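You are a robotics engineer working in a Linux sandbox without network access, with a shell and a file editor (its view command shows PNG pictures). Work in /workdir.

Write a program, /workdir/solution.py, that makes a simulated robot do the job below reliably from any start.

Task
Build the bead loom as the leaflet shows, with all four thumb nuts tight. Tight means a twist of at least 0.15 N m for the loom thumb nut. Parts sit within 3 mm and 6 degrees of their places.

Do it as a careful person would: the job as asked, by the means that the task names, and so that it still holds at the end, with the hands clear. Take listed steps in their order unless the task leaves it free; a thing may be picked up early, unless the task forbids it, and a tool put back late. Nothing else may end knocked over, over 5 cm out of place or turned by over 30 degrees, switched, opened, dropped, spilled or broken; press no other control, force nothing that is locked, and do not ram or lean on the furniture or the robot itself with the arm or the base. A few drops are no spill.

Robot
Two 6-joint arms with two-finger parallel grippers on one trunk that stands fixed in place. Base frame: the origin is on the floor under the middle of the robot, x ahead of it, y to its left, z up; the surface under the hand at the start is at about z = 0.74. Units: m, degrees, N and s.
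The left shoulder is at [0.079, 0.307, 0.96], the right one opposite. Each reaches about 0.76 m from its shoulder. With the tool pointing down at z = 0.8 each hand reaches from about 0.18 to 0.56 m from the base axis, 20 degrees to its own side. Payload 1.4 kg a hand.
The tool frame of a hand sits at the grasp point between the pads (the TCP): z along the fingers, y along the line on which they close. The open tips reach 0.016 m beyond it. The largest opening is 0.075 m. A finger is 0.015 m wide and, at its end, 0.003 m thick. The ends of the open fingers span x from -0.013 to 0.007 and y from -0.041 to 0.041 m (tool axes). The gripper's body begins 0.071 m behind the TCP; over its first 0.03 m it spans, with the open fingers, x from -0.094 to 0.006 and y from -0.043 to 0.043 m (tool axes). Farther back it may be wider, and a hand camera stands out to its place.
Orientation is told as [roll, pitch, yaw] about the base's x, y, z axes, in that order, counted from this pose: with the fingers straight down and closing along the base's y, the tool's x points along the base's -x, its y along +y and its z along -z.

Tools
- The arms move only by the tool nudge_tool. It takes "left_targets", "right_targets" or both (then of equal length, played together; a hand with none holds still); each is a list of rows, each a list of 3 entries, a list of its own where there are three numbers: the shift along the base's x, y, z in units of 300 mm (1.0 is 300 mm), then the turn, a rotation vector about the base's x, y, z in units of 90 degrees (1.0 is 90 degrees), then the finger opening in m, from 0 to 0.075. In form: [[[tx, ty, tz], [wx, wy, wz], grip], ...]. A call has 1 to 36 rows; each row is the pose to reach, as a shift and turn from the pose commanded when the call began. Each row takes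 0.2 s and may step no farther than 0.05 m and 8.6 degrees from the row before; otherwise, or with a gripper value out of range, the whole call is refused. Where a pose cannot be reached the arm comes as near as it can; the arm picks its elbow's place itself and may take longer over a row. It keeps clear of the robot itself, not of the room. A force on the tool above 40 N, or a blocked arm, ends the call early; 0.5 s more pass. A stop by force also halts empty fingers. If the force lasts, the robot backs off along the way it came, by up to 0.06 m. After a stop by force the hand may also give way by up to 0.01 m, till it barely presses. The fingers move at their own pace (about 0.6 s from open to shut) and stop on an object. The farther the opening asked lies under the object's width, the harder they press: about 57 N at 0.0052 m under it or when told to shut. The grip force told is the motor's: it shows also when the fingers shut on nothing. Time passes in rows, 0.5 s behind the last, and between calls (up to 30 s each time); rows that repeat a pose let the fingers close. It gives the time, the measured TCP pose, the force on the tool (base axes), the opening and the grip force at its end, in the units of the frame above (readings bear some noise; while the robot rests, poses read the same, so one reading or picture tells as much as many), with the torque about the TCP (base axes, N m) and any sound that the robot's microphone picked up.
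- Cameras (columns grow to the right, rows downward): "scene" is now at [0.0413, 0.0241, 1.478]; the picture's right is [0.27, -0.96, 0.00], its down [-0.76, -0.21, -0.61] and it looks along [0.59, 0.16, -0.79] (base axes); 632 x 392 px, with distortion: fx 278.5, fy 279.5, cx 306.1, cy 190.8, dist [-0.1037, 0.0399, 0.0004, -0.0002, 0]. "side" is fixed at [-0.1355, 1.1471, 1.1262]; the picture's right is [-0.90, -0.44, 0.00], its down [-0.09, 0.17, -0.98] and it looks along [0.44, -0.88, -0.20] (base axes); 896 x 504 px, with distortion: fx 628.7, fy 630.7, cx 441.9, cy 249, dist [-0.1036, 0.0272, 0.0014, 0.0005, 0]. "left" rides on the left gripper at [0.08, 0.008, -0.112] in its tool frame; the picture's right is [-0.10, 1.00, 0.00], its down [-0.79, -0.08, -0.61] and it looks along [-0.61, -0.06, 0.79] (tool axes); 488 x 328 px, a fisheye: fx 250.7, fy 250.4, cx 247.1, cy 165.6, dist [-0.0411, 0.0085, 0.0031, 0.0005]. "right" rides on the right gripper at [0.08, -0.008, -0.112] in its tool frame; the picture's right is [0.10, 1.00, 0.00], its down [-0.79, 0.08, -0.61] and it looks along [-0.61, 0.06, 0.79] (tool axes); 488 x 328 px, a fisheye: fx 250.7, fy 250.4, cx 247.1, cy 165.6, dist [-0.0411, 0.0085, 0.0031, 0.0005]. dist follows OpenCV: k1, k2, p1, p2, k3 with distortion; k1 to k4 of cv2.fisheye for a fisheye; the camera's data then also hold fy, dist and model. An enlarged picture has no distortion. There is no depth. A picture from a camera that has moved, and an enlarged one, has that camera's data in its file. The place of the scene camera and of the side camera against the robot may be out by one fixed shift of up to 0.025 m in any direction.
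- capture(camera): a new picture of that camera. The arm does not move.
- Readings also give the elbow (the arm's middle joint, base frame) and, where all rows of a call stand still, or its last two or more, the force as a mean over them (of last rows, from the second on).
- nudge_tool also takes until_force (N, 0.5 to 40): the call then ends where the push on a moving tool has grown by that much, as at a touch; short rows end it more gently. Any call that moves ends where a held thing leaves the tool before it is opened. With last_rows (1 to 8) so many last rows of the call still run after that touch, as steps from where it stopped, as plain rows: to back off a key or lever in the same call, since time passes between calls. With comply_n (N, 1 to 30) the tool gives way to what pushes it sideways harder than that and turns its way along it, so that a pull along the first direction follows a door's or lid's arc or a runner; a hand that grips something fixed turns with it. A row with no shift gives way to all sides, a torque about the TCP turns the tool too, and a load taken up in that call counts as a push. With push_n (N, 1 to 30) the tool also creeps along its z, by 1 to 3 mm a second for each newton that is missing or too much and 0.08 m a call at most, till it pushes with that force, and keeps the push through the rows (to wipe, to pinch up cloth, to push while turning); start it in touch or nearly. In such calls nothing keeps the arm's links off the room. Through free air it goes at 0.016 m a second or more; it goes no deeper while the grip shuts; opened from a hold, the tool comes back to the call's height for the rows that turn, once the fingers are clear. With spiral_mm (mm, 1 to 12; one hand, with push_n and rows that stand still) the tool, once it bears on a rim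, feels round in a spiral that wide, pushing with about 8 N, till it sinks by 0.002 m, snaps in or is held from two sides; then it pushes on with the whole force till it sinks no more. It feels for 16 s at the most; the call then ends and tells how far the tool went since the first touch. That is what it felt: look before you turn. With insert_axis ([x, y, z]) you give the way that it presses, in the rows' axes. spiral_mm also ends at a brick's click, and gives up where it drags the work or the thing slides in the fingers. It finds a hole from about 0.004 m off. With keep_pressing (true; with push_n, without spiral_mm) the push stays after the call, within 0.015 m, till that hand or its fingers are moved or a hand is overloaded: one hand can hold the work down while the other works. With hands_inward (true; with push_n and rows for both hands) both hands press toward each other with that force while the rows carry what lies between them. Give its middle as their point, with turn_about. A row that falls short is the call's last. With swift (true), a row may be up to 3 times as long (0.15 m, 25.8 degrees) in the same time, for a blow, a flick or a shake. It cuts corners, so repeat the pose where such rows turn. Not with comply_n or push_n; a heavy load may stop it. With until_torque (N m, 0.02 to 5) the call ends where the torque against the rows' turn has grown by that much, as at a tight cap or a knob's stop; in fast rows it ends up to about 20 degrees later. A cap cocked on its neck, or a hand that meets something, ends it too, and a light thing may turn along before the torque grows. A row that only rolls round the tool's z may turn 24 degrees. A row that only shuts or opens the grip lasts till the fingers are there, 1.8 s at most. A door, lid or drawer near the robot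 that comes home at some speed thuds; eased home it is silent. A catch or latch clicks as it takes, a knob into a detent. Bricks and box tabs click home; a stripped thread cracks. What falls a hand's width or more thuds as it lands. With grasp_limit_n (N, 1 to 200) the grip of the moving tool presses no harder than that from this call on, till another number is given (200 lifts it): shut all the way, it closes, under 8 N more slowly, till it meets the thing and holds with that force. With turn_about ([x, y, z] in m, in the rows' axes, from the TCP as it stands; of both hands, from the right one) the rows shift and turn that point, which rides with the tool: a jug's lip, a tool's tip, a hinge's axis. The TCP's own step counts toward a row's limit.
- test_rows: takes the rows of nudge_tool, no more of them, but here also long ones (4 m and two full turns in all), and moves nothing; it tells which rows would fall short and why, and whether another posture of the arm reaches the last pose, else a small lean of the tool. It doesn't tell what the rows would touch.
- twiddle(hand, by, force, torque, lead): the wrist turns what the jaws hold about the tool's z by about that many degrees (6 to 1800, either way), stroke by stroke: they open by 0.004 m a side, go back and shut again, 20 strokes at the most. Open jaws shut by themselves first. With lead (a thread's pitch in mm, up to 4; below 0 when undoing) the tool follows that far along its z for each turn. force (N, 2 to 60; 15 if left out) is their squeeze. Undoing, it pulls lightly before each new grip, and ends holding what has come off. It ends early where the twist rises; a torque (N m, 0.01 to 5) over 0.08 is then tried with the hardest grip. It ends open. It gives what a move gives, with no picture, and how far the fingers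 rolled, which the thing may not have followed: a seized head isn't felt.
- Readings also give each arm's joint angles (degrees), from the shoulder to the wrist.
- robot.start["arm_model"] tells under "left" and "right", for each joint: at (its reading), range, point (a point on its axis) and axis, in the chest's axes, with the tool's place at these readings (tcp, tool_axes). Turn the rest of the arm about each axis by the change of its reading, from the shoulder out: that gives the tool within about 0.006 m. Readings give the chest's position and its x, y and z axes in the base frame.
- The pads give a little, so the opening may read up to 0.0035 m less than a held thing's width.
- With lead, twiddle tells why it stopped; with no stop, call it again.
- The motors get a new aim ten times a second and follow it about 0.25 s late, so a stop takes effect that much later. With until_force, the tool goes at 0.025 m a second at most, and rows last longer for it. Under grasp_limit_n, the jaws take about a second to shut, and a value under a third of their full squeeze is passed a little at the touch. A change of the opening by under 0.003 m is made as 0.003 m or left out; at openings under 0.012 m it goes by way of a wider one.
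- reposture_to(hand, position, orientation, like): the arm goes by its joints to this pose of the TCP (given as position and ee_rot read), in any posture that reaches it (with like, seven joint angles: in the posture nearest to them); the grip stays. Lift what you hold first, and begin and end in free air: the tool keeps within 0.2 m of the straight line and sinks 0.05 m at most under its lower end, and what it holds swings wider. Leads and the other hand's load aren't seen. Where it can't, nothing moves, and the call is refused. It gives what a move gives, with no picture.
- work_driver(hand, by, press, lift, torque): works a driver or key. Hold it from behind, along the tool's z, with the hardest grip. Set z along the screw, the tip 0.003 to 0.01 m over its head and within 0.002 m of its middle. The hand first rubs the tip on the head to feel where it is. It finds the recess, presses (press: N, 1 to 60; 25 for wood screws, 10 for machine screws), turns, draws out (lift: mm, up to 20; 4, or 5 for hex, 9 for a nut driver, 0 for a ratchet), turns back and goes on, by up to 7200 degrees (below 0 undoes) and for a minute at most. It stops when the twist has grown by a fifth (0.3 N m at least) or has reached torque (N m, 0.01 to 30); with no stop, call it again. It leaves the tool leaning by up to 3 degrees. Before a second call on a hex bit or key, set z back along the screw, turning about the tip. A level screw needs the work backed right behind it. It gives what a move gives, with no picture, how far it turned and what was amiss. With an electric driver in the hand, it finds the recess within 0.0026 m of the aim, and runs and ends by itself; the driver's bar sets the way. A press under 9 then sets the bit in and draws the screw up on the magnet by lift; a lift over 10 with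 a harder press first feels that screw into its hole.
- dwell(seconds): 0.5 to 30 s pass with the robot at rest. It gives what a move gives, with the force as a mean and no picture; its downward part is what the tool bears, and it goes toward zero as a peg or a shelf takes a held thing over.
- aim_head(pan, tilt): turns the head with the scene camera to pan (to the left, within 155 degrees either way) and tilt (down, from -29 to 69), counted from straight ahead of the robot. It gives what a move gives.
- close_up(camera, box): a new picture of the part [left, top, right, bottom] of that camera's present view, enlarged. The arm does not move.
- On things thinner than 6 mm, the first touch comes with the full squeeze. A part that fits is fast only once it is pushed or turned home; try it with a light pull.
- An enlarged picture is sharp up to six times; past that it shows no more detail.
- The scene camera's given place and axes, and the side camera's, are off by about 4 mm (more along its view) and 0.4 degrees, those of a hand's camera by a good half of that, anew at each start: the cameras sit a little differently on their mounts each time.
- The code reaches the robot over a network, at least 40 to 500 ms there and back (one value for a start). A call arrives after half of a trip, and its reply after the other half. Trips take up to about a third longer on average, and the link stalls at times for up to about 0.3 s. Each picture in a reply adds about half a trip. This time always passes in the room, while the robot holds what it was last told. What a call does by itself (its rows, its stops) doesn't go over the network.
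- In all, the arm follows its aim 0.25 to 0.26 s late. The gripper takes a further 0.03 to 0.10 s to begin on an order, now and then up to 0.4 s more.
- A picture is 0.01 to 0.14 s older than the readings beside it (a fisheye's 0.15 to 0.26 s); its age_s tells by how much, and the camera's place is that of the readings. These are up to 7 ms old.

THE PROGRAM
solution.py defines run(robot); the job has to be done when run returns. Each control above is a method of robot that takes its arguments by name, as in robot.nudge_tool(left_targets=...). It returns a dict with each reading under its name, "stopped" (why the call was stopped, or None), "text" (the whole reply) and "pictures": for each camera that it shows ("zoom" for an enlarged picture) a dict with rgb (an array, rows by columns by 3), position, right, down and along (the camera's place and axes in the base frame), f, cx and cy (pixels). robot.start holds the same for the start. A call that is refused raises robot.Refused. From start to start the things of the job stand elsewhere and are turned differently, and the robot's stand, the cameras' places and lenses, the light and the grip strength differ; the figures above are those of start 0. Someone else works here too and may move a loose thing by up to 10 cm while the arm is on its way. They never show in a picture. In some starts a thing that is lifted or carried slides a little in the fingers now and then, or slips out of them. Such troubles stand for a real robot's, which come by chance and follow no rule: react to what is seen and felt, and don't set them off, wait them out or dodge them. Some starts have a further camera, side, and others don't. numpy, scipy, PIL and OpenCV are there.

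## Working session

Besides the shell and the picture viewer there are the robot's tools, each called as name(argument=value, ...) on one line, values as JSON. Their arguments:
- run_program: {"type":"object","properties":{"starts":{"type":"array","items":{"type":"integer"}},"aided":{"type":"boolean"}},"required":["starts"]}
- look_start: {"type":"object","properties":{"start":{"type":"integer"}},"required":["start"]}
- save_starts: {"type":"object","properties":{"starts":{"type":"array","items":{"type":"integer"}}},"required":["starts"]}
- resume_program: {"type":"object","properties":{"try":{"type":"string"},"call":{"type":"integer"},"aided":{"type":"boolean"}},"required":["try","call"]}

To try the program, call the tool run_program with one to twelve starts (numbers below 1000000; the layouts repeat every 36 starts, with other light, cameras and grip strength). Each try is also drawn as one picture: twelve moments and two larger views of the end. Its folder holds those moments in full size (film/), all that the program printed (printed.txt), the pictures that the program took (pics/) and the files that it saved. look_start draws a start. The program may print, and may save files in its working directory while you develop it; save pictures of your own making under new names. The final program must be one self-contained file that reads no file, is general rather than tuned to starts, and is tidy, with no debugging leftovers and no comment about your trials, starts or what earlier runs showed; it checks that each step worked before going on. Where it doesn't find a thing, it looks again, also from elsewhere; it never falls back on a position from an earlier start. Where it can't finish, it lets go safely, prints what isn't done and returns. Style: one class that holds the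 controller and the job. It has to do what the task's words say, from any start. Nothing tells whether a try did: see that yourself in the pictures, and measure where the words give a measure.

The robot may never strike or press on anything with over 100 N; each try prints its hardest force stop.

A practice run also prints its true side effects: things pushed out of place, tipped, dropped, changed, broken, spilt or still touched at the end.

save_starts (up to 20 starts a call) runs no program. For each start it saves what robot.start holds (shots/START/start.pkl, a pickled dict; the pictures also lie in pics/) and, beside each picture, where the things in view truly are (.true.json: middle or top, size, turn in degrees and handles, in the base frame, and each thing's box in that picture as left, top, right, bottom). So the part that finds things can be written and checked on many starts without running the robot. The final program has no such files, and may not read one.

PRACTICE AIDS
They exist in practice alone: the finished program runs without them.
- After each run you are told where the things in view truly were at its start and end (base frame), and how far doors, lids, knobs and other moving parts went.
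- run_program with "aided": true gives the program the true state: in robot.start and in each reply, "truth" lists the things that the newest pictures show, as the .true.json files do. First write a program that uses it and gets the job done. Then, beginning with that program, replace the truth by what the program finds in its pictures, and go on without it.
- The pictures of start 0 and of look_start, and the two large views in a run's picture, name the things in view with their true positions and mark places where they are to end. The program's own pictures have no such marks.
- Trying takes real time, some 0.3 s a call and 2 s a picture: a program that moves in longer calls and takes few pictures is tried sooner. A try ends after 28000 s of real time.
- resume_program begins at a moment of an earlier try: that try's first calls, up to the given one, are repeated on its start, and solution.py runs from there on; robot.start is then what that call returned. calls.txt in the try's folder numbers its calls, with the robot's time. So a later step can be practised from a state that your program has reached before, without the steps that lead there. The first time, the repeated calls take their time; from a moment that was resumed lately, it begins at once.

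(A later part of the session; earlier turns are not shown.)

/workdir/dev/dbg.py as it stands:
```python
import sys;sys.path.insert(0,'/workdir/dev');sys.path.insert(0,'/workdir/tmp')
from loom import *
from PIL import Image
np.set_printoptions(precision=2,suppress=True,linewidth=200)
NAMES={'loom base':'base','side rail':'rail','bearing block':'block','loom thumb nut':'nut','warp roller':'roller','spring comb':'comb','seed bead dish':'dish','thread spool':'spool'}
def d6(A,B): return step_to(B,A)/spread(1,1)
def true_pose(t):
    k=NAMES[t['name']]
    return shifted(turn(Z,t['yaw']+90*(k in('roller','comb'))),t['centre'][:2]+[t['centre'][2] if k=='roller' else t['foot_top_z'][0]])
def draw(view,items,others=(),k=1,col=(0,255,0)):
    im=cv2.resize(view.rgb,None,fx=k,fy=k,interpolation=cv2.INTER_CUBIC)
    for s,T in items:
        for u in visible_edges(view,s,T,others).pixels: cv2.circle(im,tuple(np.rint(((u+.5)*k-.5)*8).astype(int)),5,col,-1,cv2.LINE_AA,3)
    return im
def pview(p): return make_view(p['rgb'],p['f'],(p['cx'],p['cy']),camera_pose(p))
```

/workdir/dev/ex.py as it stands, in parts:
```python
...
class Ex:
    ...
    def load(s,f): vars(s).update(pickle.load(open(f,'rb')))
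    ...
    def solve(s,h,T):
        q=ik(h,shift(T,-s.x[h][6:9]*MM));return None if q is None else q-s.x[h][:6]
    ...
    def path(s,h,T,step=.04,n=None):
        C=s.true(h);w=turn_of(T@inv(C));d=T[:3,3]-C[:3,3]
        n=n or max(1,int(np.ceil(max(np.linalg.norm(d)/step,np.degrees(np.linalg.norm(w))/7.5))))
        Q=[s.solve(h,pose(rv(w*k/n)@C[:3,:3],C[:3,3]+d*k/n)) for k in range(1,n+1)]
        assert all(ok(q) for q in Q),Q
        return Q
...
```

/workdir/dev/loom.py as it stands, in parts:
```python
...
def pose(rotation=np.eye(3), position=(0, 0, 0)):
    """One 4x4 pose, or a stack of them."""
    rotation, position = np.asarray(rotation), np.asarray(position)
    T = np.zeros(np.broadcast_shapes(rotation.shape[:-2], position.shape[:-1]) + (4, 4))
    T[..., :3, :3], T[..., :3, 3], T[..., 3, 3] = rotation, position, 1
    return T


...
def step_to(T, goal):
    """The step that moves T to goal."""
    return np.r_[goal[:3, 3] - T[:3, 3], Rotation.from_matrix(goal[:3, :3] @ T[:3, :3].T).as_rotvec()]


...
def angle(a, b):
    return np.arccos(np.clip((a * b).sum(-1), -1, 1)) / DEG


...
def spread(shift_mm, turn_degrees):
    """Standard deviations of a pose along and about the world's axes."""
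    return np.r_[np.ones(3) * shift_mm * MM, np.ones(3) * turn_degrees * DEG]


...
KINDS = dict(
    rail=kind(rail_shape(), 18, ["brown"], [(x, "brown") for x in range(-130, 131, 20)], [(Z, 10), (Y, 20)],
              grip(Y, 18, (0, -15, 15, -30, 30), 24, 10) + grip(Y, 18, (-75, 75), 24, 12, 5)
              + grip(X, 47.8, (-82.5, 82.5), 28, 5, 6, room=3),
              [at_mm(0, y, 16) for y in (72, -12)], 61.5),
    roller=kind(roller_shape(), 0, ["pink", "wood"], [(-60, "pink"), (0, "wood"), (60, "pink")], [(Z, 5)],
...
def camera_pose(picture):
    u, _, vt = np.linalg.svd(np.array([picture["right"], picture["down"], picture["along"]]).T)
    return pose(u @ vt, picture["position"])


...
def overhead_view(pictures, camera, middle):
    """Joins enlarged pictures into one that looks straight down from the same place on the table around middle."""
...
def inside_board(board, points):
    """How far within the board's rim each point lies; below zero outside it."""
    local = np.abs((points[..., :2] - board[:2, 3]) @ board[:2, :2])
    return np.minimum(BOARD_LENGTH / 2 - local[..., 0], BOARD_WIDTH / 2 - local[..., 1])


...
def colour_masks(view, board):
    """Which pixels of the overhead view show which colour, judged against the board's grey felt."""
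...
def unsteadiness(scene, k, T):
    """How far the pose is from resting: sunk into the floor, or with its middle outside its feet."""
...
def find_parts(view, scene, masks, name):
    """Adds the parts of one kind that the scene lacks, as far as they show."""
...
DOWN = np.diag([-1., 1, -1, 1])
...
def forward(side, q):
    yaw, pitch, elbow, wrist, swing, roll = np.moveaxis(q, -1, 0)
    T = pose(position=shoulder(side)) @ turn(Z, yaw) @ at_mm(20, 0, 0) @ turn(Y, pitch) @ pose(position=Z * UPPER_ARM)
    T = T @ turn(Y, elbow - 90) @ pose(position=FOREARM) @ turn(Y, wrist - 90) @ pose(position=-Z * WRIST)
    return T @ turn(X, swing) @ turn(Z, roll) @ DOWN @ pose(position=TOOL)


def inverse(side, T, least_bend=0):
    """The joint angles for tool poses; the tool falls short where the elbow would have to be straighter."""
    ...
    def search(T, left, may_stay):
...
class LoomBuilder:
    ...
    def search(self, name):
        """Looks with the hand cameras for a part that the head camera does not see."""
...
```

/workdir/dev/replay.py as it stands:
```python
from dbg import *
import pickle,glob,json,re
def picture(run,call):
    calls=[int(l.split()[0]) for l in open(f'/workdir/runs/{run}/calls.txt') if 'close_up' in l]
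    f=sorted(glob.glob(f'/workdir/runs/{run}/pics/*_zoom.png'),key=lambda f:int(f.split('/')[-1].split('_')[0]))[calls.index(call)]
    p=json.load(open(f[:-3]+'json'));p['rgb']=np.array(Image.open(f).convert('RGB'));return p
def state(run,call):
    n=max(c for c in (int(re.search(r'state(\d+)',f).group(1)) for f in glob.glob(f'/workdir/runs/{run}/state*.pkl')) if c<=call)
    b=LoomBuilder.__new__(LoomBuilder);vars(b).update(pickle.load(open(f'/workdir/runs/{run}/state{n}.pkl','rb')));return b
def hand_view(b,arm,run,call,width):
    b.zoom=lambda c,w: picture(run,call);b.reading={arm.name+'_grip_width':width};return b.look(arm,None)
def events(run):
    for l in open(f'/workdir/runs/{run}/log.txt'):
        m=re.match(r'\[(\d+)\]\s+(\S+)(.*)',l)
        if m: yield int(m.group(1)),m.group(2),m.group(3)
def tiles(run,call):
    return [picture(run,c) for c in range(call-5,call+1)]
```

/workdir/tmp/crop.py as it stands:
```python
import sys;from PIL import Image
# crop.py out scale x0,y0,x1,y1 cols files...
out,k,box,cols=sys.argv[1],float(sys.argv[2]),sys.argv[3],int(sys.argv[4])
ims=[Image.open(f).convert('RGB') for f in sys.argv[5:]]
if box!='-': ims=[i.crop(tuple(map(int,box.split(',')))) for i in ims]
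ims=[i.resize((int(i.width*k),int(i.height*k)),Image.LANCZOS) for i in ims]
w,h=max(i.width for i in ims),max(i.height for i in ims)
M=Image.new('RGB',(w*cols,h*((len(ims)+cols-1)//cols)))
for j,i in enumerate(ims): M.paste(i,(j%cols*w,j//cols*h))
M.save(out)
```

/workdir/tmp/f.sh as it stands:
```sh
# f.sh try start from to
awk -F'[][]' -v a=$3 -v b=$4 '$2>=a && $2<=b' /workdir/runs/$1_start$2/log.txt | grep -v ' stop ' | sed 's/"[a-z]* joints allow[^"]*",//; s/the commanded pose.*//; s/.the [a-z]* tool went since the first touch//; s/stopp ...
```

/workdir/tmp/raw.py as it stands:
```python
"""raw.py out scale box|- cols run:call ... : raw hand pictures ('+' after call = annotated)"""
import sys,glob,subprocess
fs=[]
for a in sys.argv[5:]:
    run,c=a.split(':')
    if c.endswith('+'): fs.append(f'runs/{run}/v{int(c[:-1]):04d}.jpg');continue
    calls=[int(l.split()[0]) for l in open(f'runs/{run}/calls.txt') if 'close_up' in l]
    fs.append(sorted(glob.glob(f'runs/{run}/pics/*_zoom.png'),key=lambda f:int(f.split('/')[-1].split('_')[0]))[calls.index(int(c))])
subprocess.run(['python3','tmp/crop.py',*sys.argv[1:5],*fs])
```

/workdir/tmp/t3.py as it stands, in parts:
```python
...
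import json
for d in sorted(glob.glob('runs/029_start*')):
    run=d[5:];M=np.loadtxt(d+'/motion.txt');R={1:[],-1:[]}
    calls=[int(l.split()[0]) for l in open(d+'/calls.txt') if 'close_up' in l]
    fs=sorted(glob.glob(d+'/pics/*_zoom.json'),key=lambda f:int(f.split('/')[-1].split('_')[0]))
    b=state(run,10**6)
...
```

```bash
cd /workdir; cat > tmp/t4.py <<'E'
import sys;sys.path.insert(0,'dev')
from replay import *
import json
for d in sorted(glob.glob('runs/029_start*'))[:5]:
    run=d[5:];M=np.loadtxt(d+'/motion.txt');R={1:[],-1:[]}
    calls=[int(l.split()[0]) for l in open(d+'/calls.txt') if 'close_up' in l]
    fs=sorted(glob.glob(d+'/pics/*_zoom.json'),key=lambda f:int(f.split('/')[-1].split('_')[0]))
    for c,w,rest in events(run):
        if w!='world' or c not in calls or calls.index(c)>=len(fs): continue
        m=M[M[:,0]==c-1]
        if len(m)!=1: continue
        m=m[0]
        T=pose(Rotation.from_euler('xyz',m[14:17],degrees=True).as_matrix(),m[11:14])@DOWN
        R[int(m[1])].append((T,camera_pose(json.load(open(fs[calls.index(c)])))))
    for s in R:
        T,C=map(np.array,zip(*R[s]));n=len(T)
        A=np.concatenate([T[:,:3,:3],np.tile(np.eye(3),(n,1,1))],2).reshape(-1,6);y=(C[:,:3,3]-T[:,:3,3]).ravel()*1e3
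        x=np.linalg.lstsq(A,y,rcond=None)[0];r=(y-A@x).reshape(-1,3)
        near=[norm(r[i]-r[i+1]) for i in range(n-1) if norm(T[i,:3,3]-T[i+1,:3,3])<.008]
        print(run[9:],s,n,'mount',x[:3],'world',x[3:],'res',1.48*np.median(abs(r),0),'near diff',np.median(near).round(2))
E
python3 tmp/t4.py
```

```text
10 1 53 mount [  79.63    7.82 -111.77] world [0.82 0.15 0.7 ] res [0.27 0.19 0.2 ] near diff 0.45
10 -1 50 mount [  79.55   -7.81 -111.86] world [-0.22  0.    0.26] res [0.19 0.19 0.16] near diff 0.35
11 1 100 mount [  79.54    7.78 -111.92] world [-0.11  1.06  0.67] res [0.14 0.2  0.17] near diff 0.3
11 -1 84 mount [  79.49   -7.77 -111.97] world [ 0.01 -0.28  0.25] res [0.17 0.19 0.16] near diff 0.42
12 1 49 mount [  79.55    7.83 -112.09] world [0.65 0.38 0.28] res [0.17 0.21 0.24] near diff 0.45
12 -1 49 mount [  79.55   -7.76 -112.15] world [-0.11 -0.09  0.01] res [0.18 0.24 0.2 ] near diff 0.37
14 1 77 mount [  79.5     7.79 -111.8 ] world [-0.84  0.09  0.59] res [0.15 0.15 0.15] near diff 0.37
14 -1 61 mount [  79.54   -7.76 -111.81] world [ 0.22 -0.12  0.33] res [0.13 0.24 0.19] near diff 0.4
15 1 47 mount [  79.57    7.81 -111.72] world [-0.23 -0.79  0.66] res [0.2  0.21 0.23] near diff 0.44
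15 -1 76 mount [  79.51   -7.85 -111.96] world [0.08 0.32 0.22] res [0.16 0.17 0.22] near diff 0.46
```

```bash
cd /workdir; cat > tmp/t5.py <<'E'
import sys;sys.path.insert(0,'dev')
from replay import *
import json
def J(side,q):
    T=forward(side,q);return np.array([step_to(T,forward(side,q+np.eye(6)[j]*.1))*10/spread(1,1) for j in range(6)]).T
for d in sorted(glob.glob('runs/029_start*')):
    run=d[5:];M=np.loadtxt(d+'/motion.txt');ev={c:np.array(re.search(r'\[(.*?)\]',rest).group(1).split(),float) for c,w,rest in events(run) if w=='world'}
    for side in (1,-1):
        m=M[M[:,1]==side];T=pose(Rotation.from_euler('xyz',m[:,14:17],degrees=True).as_matrix(),m[:,11:14])@DOWN;Q=inverse(side,T)
        best=[]
        for b in (.05,.15,.3,.45):
            t=Q[0].copy();S=[]
            for q in Q: t=np.clip(t,q-b/2,q+b/2);S.append((t-q)/b)
            S=np.array(S);L=[i for i in range(len(m)) if int(m[i,0])+1 in ev];A=[];y=[]
            for i,j in zip(L,L[1:]):
                if m[i,3] and m[j,3] and norm(T[i,:3,3]-T[j,:3,3])<.025 and not m[i:j+1,2].any():
                    A.append(-J(side,Q[j])[:3]*(S[j]-S[i]));y.append(ev[int(m[j,0])+1][:3])
            A=np.vstack(A)[:,:5];y=np.concatenate(y);x=np.linalg.solve(A.T@A+np.eye(5)*3,A.T@y)
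            x1=A[:,0]@y/(A[:,0]@A[:,0])
            best.append((np.sqrt(np.mean((y-A@x)**2)*3),b,x,x1,np.sqrt(np.mean((y-A[:,0]*x1)**2)*3)))
        r=min(best,key=lambda r:r[0]);print(run[9:],side,len(y)//3,'rms %.2f -> %.2f (yaw only %.2f b1 %.2f)'%(np.sqrt(np.mean(y**2)*3),r[0],r[4],r[3]),r[1],r[2])
E
python3 tmp/t5.py
```

```text
10 1 14 rms 1.63 -> 0.85 (yaw only 0.91 b1 0.28) 0.3 [ 0.28  0.06  0.   -0.02  0.03]
10 -1 12 rms 1.31 -> 1.09 (yaw only 1.25 b1 0.08) 0.15 [ 0.08  0.08  0.01 -0.03  0.12]
11 1 10 rms 2.03 -> 1.04 (yaw only 1.14 b1 0.28) 0.3 [ 0.28  0.08 -0.01 -0.04 -0.01]
11 -1 9 rms 1.63 -> 1.13 (yaw only 1.32 b1 0.16) 0.05 [ 0.13  0.05  0.2   0.19 -0.23]
12 1 11 rms 1.65 -> 1.28 (yaw only 1.40 b1 0.25) 0.3 [ 0.28 -0.07  0.   -0.07  0.29]
12 -1 11 rms 1.35 -> 1.06 (yaw only 1.19 b1 0.11) 0.15 [ 0.13 -0.08 -0.03 -0.08  0.27]
14 1 29 rms 1.44 -> 1.01 (yaw only 1.09 b1 0.20) 0.3 [ 0.2   0.06  0.1   0.08 -0.  ]
14 -1 20 rms 1.26 -> 0.68 (yaw only 0.70 b1 0.28) 0.45 [0.28 0.02 0.03 0.   0.02]
15 1 11 rms 1.06 -> 0.90 (yaw only 1.05 b1 0.02) 0.05 [-0.01  0.07  0.03 -0.03 -0.19]
15 -1 12 rms 1.08 -> 0.85 (yaw only 0.89 b1 0.19) 0.45 [ 0.18  0.01  0.06  0.04 -0.06]
17 1 11 rms 0.81 -> 0.70 (yaw only 0.73 b1 0.11) 0.45 [ 0.1  -0.02 -0.06 -0.03  0.04]
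17 -1 12 rms 1.13 -> 0.85 (yaw only 0.90 b1 0.18) 0.3 [ 0.15  0.   -0.05 -0.02 -0.12]
18 1 12 rms 1.33 -> 1.07 (yaw only 1.12 b1 0.24) 0.45 [ 0.22  0.07 -0.   -0.04 -0.04]
18 -1 10 rms 1.57 -> 1.39 (yaw only 1.53 b1 0.11) 0.3 [ 0.09 -0.01 -0.17 -0.15 -0.12]
19 1 12 rms 1.39 -> 1.01 (yaw only 1.08 b1 0.33) 0.45 [ 0.28  0.04 -0.05 -0.04 -0.14]
19 -1 10 rms 0.95 -> 0.80 (yaw only 0.91 b1 0.40) 0.45 [ 0.25  0.08  0.08  0.12 -0.04]
```

```bash
cd /workdir; awk '/CARRY nut/{c++} c==4' runs/029_start14/log.txt | grep -v -e settle -e ' stop ' -e held| sed 's/  */ /g; s/\[ /[/g' | cut -c1-130 | head -24; echo;  awk '/CARRY nut/{c++} c==6' runs/029_start14/log.txt | grep -v -e settle -e ' stop ' | sed 's/  */ /g; s/\[ /[/g' | cut -c1-130 | head -36
```

```text
[606] CARRY nut [457.7 -371.9 750. ] -> 1 right cost 0.0 tilt 5 grasp [-0.6 0. 20.1] q [-1. 41. 100. 38. -4. 89.] [19. 56. 57. 65.
[608] world s0.52 n225 [0.1 -0.8 -2. -0.4 0.9 0.4]
[608] near s0.56 n53 [0. -0. 0.1 0.1 0. -0. ]
[610] feel -0.2 [-0.3 -0.8 -0.2 -0.2 0.2 -0. ] [0.6, 0.8, 1.5]
[611] shut [0.0199]
[614] world s0.51 n263 [-0. 2.2 1.5 0.5 0.1 0.2]
[616] world s0.48 n248 [-0.6 0.1 -0.5 0.1 -0.1 0.1]
[618] dip 0 in -4.7 [-0.3 0.1] [-1.5, -1.1, 0.1]
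[620] feel 6.4 [0.2 0.2 6.4 0.1 -0.4 0.1] [1.5, 0.7, 4.5]
[621] world s0.47 n243 [0.1 0. -0.7 -0.1 -0. -0. ]
[0] sits False [0. 0.4 4.2] [0.2 -0.4 0. ]
[625] dip 1 in -3.8 [-1.4 1.7] [1.1, 0.1, 2.8]
[627] feel 6.8 [-0.2 0. 6.8 0.2 -0.1 -0. ] [1.7, 0.0, 6.5]
[628] world s0.48 n245 [0.1 0.1 -0.6 -0.1 0.2 -0. ]
[0] sits False [-1.5 1.7 4.3] [0.2 -0.3 0. ]
[632] dip 2 in -3.5 [0.6 -1.6] [-0.4, 0.2, 1.9]
[634] feel 7.3 [-0.1 0.2 7.3 0.2 0.1 -0. ] [0.6, -0.8, 6.0]
[635] world s0.46 n246 [0.9 -1.8 0.4 0. -0. -0.2]
[0] sits False [-0.2 0.4 3.9] [0.4 0.1 0. ]
[639] dip 3 in -3.8 [1.2 2.1] [-2.2, -1.2, 0.4]
[641] feel 6.9 [0.1 0.4 6.9 -0. -0. -0. ] [0.1, -1.3, 4.9]
[642] world s0.46 n239 [-0.9 1.6 -0.3 0. 0.1 0.2]
[0] sits False [2.3 0.9 4.3] [-0.1 -0.2 -0. ]
[645] world s0.47 n240 [0.5 -1.4 1.3 0.1 -0.1 -0.2]

[875] CARRY nut [486.6 317.3 750. ] -> 2 left cost 0.0 tilt 0 grasp [-1.5 0. 20. ] q [8. 53. 76. 50. -3. 23.] [-26. 45. 76. 57. -3
[877] held s0.56 n55 [-0.1 -0.1 -0.4 0. -0. 0. ]
[877] world s0.55 n226 [-3. -1.6 5.7 0.1 1.4 0.9]
[877] near s0.60 n55 [0.1 0. -0.2 0. -0. 0. ]
[880] feel -0.5 [0.6 0.3 -0.5 -0.1 -0.2 0.2] [1.8, 0.0, -0.3]
[881] shut [0.0195]
[884] held s0.47 n63 [-0.5 0.2 0.4 -0. 0.9 -0. ]
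[884] world s0.50 n200 [-0.1 0. 0.2 0.2 -0.3 -0.1]
[886] held s0.46 n63 [-0.5 0.2 0.4 -0. 1. -0. ]
[886] world s0.49 n193 [-1.1 -1.1 0.1 0.1 0.1 -0.1]
[891] dip 0 ON 3.5 [-0.4 0.7] [-1.1, 0.8, 4.1]
[895] dip 1 ON 3.3 [-1.5 0.5] [1.4, -0.2, 7.1]
[899] dip 2 ON 3.3 [-1.7 -0.1] [0.8, 0.4, 6.9]
[903] dip 3 ON 3.2 [-0.9 1.8] [2.3, -0.6, 8.3]
[906] held s0.45 n63 [-0.6 0.2 0.4 -0. 0.9 -0. ]
[906] world s0.52 n188 [-0.6 -0.5 -0.7 -0.1 0.2 -0. ]
[909] dip 4 in -3.4 [-3.8 0.9] [2.3, -1.0, 5.7]
[911] feel 7.2 [0.1 0. 7.2 0. 0. -0. ] [1.5, 0.1, 11.6]
[912] held s0.50 n60 [-0.9 0.1 0.2 -0. 1.1 -0. ]
[912] world s0.51 n177 [0. -0.5 -0.9 -0.1 0.1 -0. ]
[0] sits False [-3.2 1.4 5.3] [0.1 -0.2 0. ]
[916] dip 5 ON -2.1 [-3.4 1.4] [1.2, 0.9, 5.0]
[920] dip 6 ON -1.9 [-2.2 2.8] [-1.6, 1.6, 3.3]
[924] dip 7 ON -1.5 [-3.2 0.4] [0.2, 0.9, 4.5]
[927] held s0.49 n60 [-0.8 0.1 0.2 -0. 1. -0. ]
[927] world s0.53 n179 [0.5 0.2 1.9 -0. -0.2 0.2]
[930] dip 8 in -3.5 [-2.3 1.9] [-1.3, 1.0, 1.3]
[932] feel 7.3 [-0.2 0. 7.3 -0.1 -0.1 -0. ] [-0.3, -0.5, 7.5]
[933] held s0.49 n60 [-0.8 0.1 0.2 -0. 1. -0. ]
[933] world s0.51 n174 [0.7 0.5 -1. 0.1 -0. -0.1]
[0] sits False [-3. 1.4 5.2] [0.1 0.8 -0. ]
[937] dip 9 in -2.3 [-2.8 0.7] [1.9, -0.6, 2.7]
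[939] feel 8.2 [-0.6 -0.1 8.2 0.1 -0. 0. ] [1.6, -0.2, 7.0]
[940] held s0.49 n60 [-0.8 0.1 0.3 -0.1 1. -0. ]
[940] world s0.52 n176 [-0.1 -0.3 -0.1 -0. 0.1 -0.1]
[0] sits False [-3.2 0.9 5.2] [-0.2 -0.1 -0. ]
```

```bash
cd /workdir; export OMP_NUM_THREADS=1; bash tmp/f.sh 029 18 406 456 130 | grep -v -e settle -e shut; cat > tmp/t1.py <<'E'
import sys;sys.path.insert(0,'dev')
from replay import *
import loom
run='029_start18'
M=np.loadtxt(f'runs/{run}/motion.txt')
for m in M[(M[:,0]>=444)&(M[:,0]<=456)]:
    T=pose(Rotation.from_euler('xyz',m[14:17],degrees=True).as_matrix(),m[11:14])@DOWN
    print(int(m[0]),m[2:5].astype(int),(m[11:14]*1000).round(1),inverse(m[1],T).round(1),m[17:])
run='029_start14';b=state(run,1116);S=b.scene;print(S.board[:3,3],S.board[:2,:2])
v=overhead_view(tiles(run,1115),S.head,S.middle);S.parts=[p for p in S.parts if p.kind!='dish']
c=[];_f=loom.fit_resting
def fr(*a,**k): r=_f(*a,**k);c.append(r);return r
loom.fit_resting=fr
find_parts(v,S,colour_masks(v,S.board),'dish');k=KINDS['dish']
for r in c[:8]: print(r.T[:3,3]*1e3,'tilt %.0f s%.2f m%.2f st%.1f in%.1f'%(angle(r.T[:3,2],Z),r.score,r.merit,unsteadiness(S,k,r.T)*1e3,inside_board(S.board,r.T[:3,3])*1e3))
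E
python3 tmp/t1.py; bash tmp/f.sh 029 14 1106 1140 150 | grep -e near -e world -e CARRY; python3 tmp/raw.py tmp/a.jpg 1 - 3 029_start14:877+ 029_start14:1108+ 029_start15:151+
```

```text
[406] SURVEY t 630 16 base [467.4 19.8 748.6] [-0.9 -0.3 90.8] gone [('nut', None)] new ['nut[528.6 425.8 750. ]m0.72']
[406] TIGHTEN 2
[409] world s0.48 n255 [0.3 -1.5 0.1 0.3 0.2 -0.2]
[411] world s0.53 n249 [-0.8 2.9 0.8 -0.2 -0.2 0.2]
[413] world s0.50 n187 [-1.1 0.6 -0.3 -0.2 -0.3 0.1]
[414] feel -0.2 [0.1 -0.8 -0.2 0.2 -0. -0.1] [0.2, -0.1, -0.6]
[416] stroke 0.15 12 / 13 [0.13, -0.23, -0.01] [1.6, 1.7, 1.0]
[420] stroke 0.15 12 / 13 [0.18, -0.28, 0.01] [-4.0, -2.1, 1.4]
[424] stroke 0.15 12 / 13 [0.07, -0.28, 0.04] [-1.8, -0.7, 2.6]
[428] stroke 0.15 12 / 13 [0.04, -0.2, 0.02] [-1.1, 0.4, 2.3]
[432] stroke 0.15 12 / 13 [0.04, -0.15, 0.04] [-2.9, -0.8, 0.7]
[436] stroke 0.15 12 / 13 [0.1, -0.17, 0.0] [0.3, -0.4, 1.9]
[440] stroke 0.15 12 / 13 [0.17, -0.08, 0.01] [2.2, 1.3, 1.4]
[444] stroke 0.15 12 / 13 [0.14, -0.16, 0.01] [-1.4, -0.2, 1.9]
[448] stroke 0.15 12 / 13 [0.11, -0.28, -0.02] [-2.4, -1.0, 2.7]
[452] stroke 0.15 12 / 13 [0.07, -0.23, -0.01] [-0.9, 0.0, 1.5]
[455] SETBACK RuntimeError('the fingers did not close on a nut as expected')

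444 [ 0  0 14] [467.7 -75.5 837.6] [ 26.8  44.5  74.4  57.5  -9.3 -91.6] [-1.4 -0.2  1.9]
445 [0 0 1] [466.6 -76.6 834.4] [ 26.8  44.9  74.5  57.6  -9.5 -92.2] [-0.9 -1.2 -0.4]
446 [ 0  0 15] [476.  -74.5 839.8] [30.4 44.8 73.5 56.3  9.5 89.7] [-1.8  0.2  0.2]
447 [0 0 1] [475.3 -74.6 839.5] [30.4 45.  73.3 56.7  9.5 89.7] [-3.5 -0.9  0.9]
448 [ 0  0 14] [468.2 -76.4 837.8] [ 26.8  44.5  74.4  57.6  -9.6 -92.2] [-2.4 -1.   2.7]
449 [0 0 1] [468.  -76.1 837.3] [ 26.9  44.6  74.2  57.8  -9.7 -92.4] [ 0.8 -0.2  0.2]
450 [ 0  0 15] [475.7 -74.9 838.9] [30.4 44.9 73.4 56.4  9.4 89.6] [-0.2 -1.2  1.1]
451 [0 0 1] [476.  -75.  839.2] [30.4 45.1 73.1 56.7  9.4 89.7] [0.8 0.4 1.2]
452 [ 0  0 14] [467.8 -76.1 837.4] [ 26.7  44.3  74.9  57.1  -9.3 -91.8] [-0.9  0.   1.5]
453 [0 0 1] [467.3 -77.  835. ] [ 26.9  44.5  74.9  57.2  -9.9 -92.6] [-0.3 -0.9  0.3]
454 [ 0  0 15] [ 469.9 -100.1  835.5] [29.3 45.1 74.  59.4  6.1 88.4] [-1.1 -5.5  0.5]
455 [0 0 1] [478.4 -93.6 836.6] [29.4 45.1 73.8 57.3  6.2 88.9] [ 1.5 -3.2 -0.4]
456 [0 0 1] [473.7 -96.  837.1] [29.4 45.1 73.6 58.7  6.3 89. ] [ 0.7 -4.6  0.5]
[ 0.57 -0.03  0.75] [[ 0.  1.]
 [-1.  0.]]
[433.23 359.07 740.15] tilt 1 s0.63 m0.78 st6.1 in-1.1
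[427.93 354.14 749.88] tilt 0 s0.57 m0.70 st10.4 in3.8
[433.03 359.   740.67] tilt 1 s0.62 m0.78 st5.8 in-1.0
[433.16 358.9  740.59] tilt 1 s0.62 m0.78 st5.8 in-0.9
[412.79 339.84 771.99] tilt 90 s0.43 m0.74 st0.0 in-3.4
[443.3  367.86 761.01] tilt 73 s0.50 m0.73 st3.1 in-9.9
[443.34 367.86 761.09] tilt 74 s0.49 m0.73 st3.0 in-9.9
[433.03 358.92 760.08] tilt 179 s0.59 m0.71 st6.1 in-1.0
[1106] CARRY dish [433.1 358.9 740.6] -> 0 left cost 0.2 tilt 1 grasp [-1.5 0. 26.5] q [6. 35. 110. 32. -3. -95.] [-50. 47. 83. 48. -2. -99.]
[1108] world s0.43 n198 [-5.8 -1.8 -2.4 1. -0.3 0.5]
[1108] near s0.63 n128 [-0.1 -0.3 -0.4 -0.5 0.3 0.1]
[1115] CARRY dish [433.2 358.9 740.6] -> 0 left cost 0.2 tilt 1 grasp [-1.5 0. 26.5] q [6. 35. 110. 33. -3. -95.] [-50. 47. 83. 48. -2. -99.]
[1117] world s0.43 n198 [-6. -1.4 -2.8 1. -0.3 0.5]
[1117] near s0.63 n127 [-0.1 -0.2 -0.2 -0.5 0.3 -0. ]
[1124] CARRY dish [433.1 358.9 740.6] -> 0 left cost 0.2 tilt 1 grasp [-1.5 0. 26.5] q [6. 35. 110. 33. -3. -95.] [-50. 47. 83. 48. -2. -99.]
[1126] world s0.42 n198 [-5.4 -1.8 -3. 1. -0. 0.3]
[1126] near s0.63 n127 [-0.1 -0.2 -0. -0.5 0.2 0.1]
[1133] CARRY dish [433.1 358.9 740.6] -> 0 left cost 0.2 tilt 1 grasp [-1.5 0. 26.5] q [6. 35. 110. 32. -3. -95.] [-50. 47. 83. 48. -2. -99.]
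[1135] world s0.43 n197 [-6.1 -1.3 -2.6 1.1 -0.3 0.4]
[1135] near s0.63 n127 [-0.1 -0.5 -0.7 -0.5 0.3 -0. ]
```

View /workdir/tmp/a.jpg

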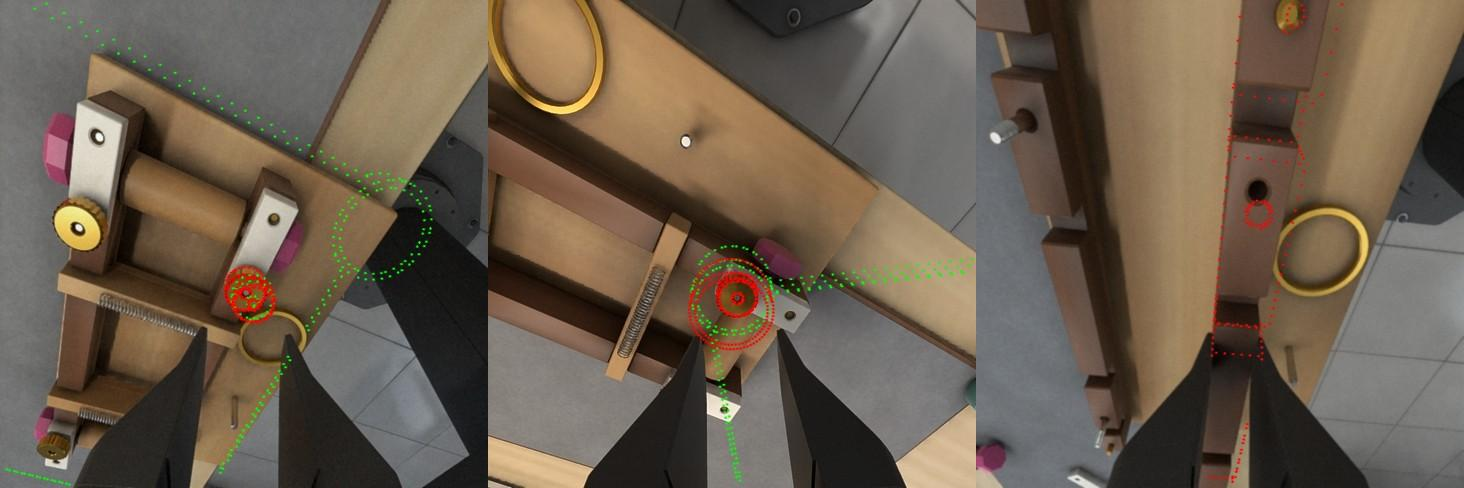

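```bash
cd /workdir && wc -l src/*.py && diff -rq src tmp/src_c8a; cat tmp/ed1.py; cat build.py
```

```text
   179 src/a_geom.py
   206 src/b_parts.py
   201 src/c_match.py
   383 src/d_scene.py
   460 src/e_plan.py
   539 src/f_robot.py
  1968 total
import re
def sub(f,a,b):
    s=open(f).read(); assert s.count(a)==1,(f,a,s.count(a)); open(f,'w').write(s.replace(a,b))
def between(f,a,b,new):
    s=open(f).read(); i=s.index(a); j=s.index(b,i); open(f,'w').write(s[:i]+new+s[j:])
F,E,B,D,A,C='src/f_robot.py','src/e_plan.py','src/b_parts.py','src/d_scene.py','src/a_geom.py','src/c_match.py'
"""python3 build.py [final] [key=value ...]  -> dev/loom.py, solution.py"""
import glob,sys,json
s=''.join(open(f).read() for f in sorted(glob.glob('/workdir/src/*.py'))).rstrip()+'\n'
open('/workdir/dev/loom.py','w').write(s)
if 'final' in sys.argv: open('/workdir/solution.py','w').write(s)
elif 'debug' in sys.argv:
    cfg={k:(int(v) if v.isdigit() else v) for k,v in (a.split('=') for a in sys.argv[1:] if '=' in a)}
    open('/workdir/solution.py','w').write(s+open('/workdir/dev/debug.py').read().replace("json.load(open('/workdir/dev/cfg.json'))",repr(cfg)))
```

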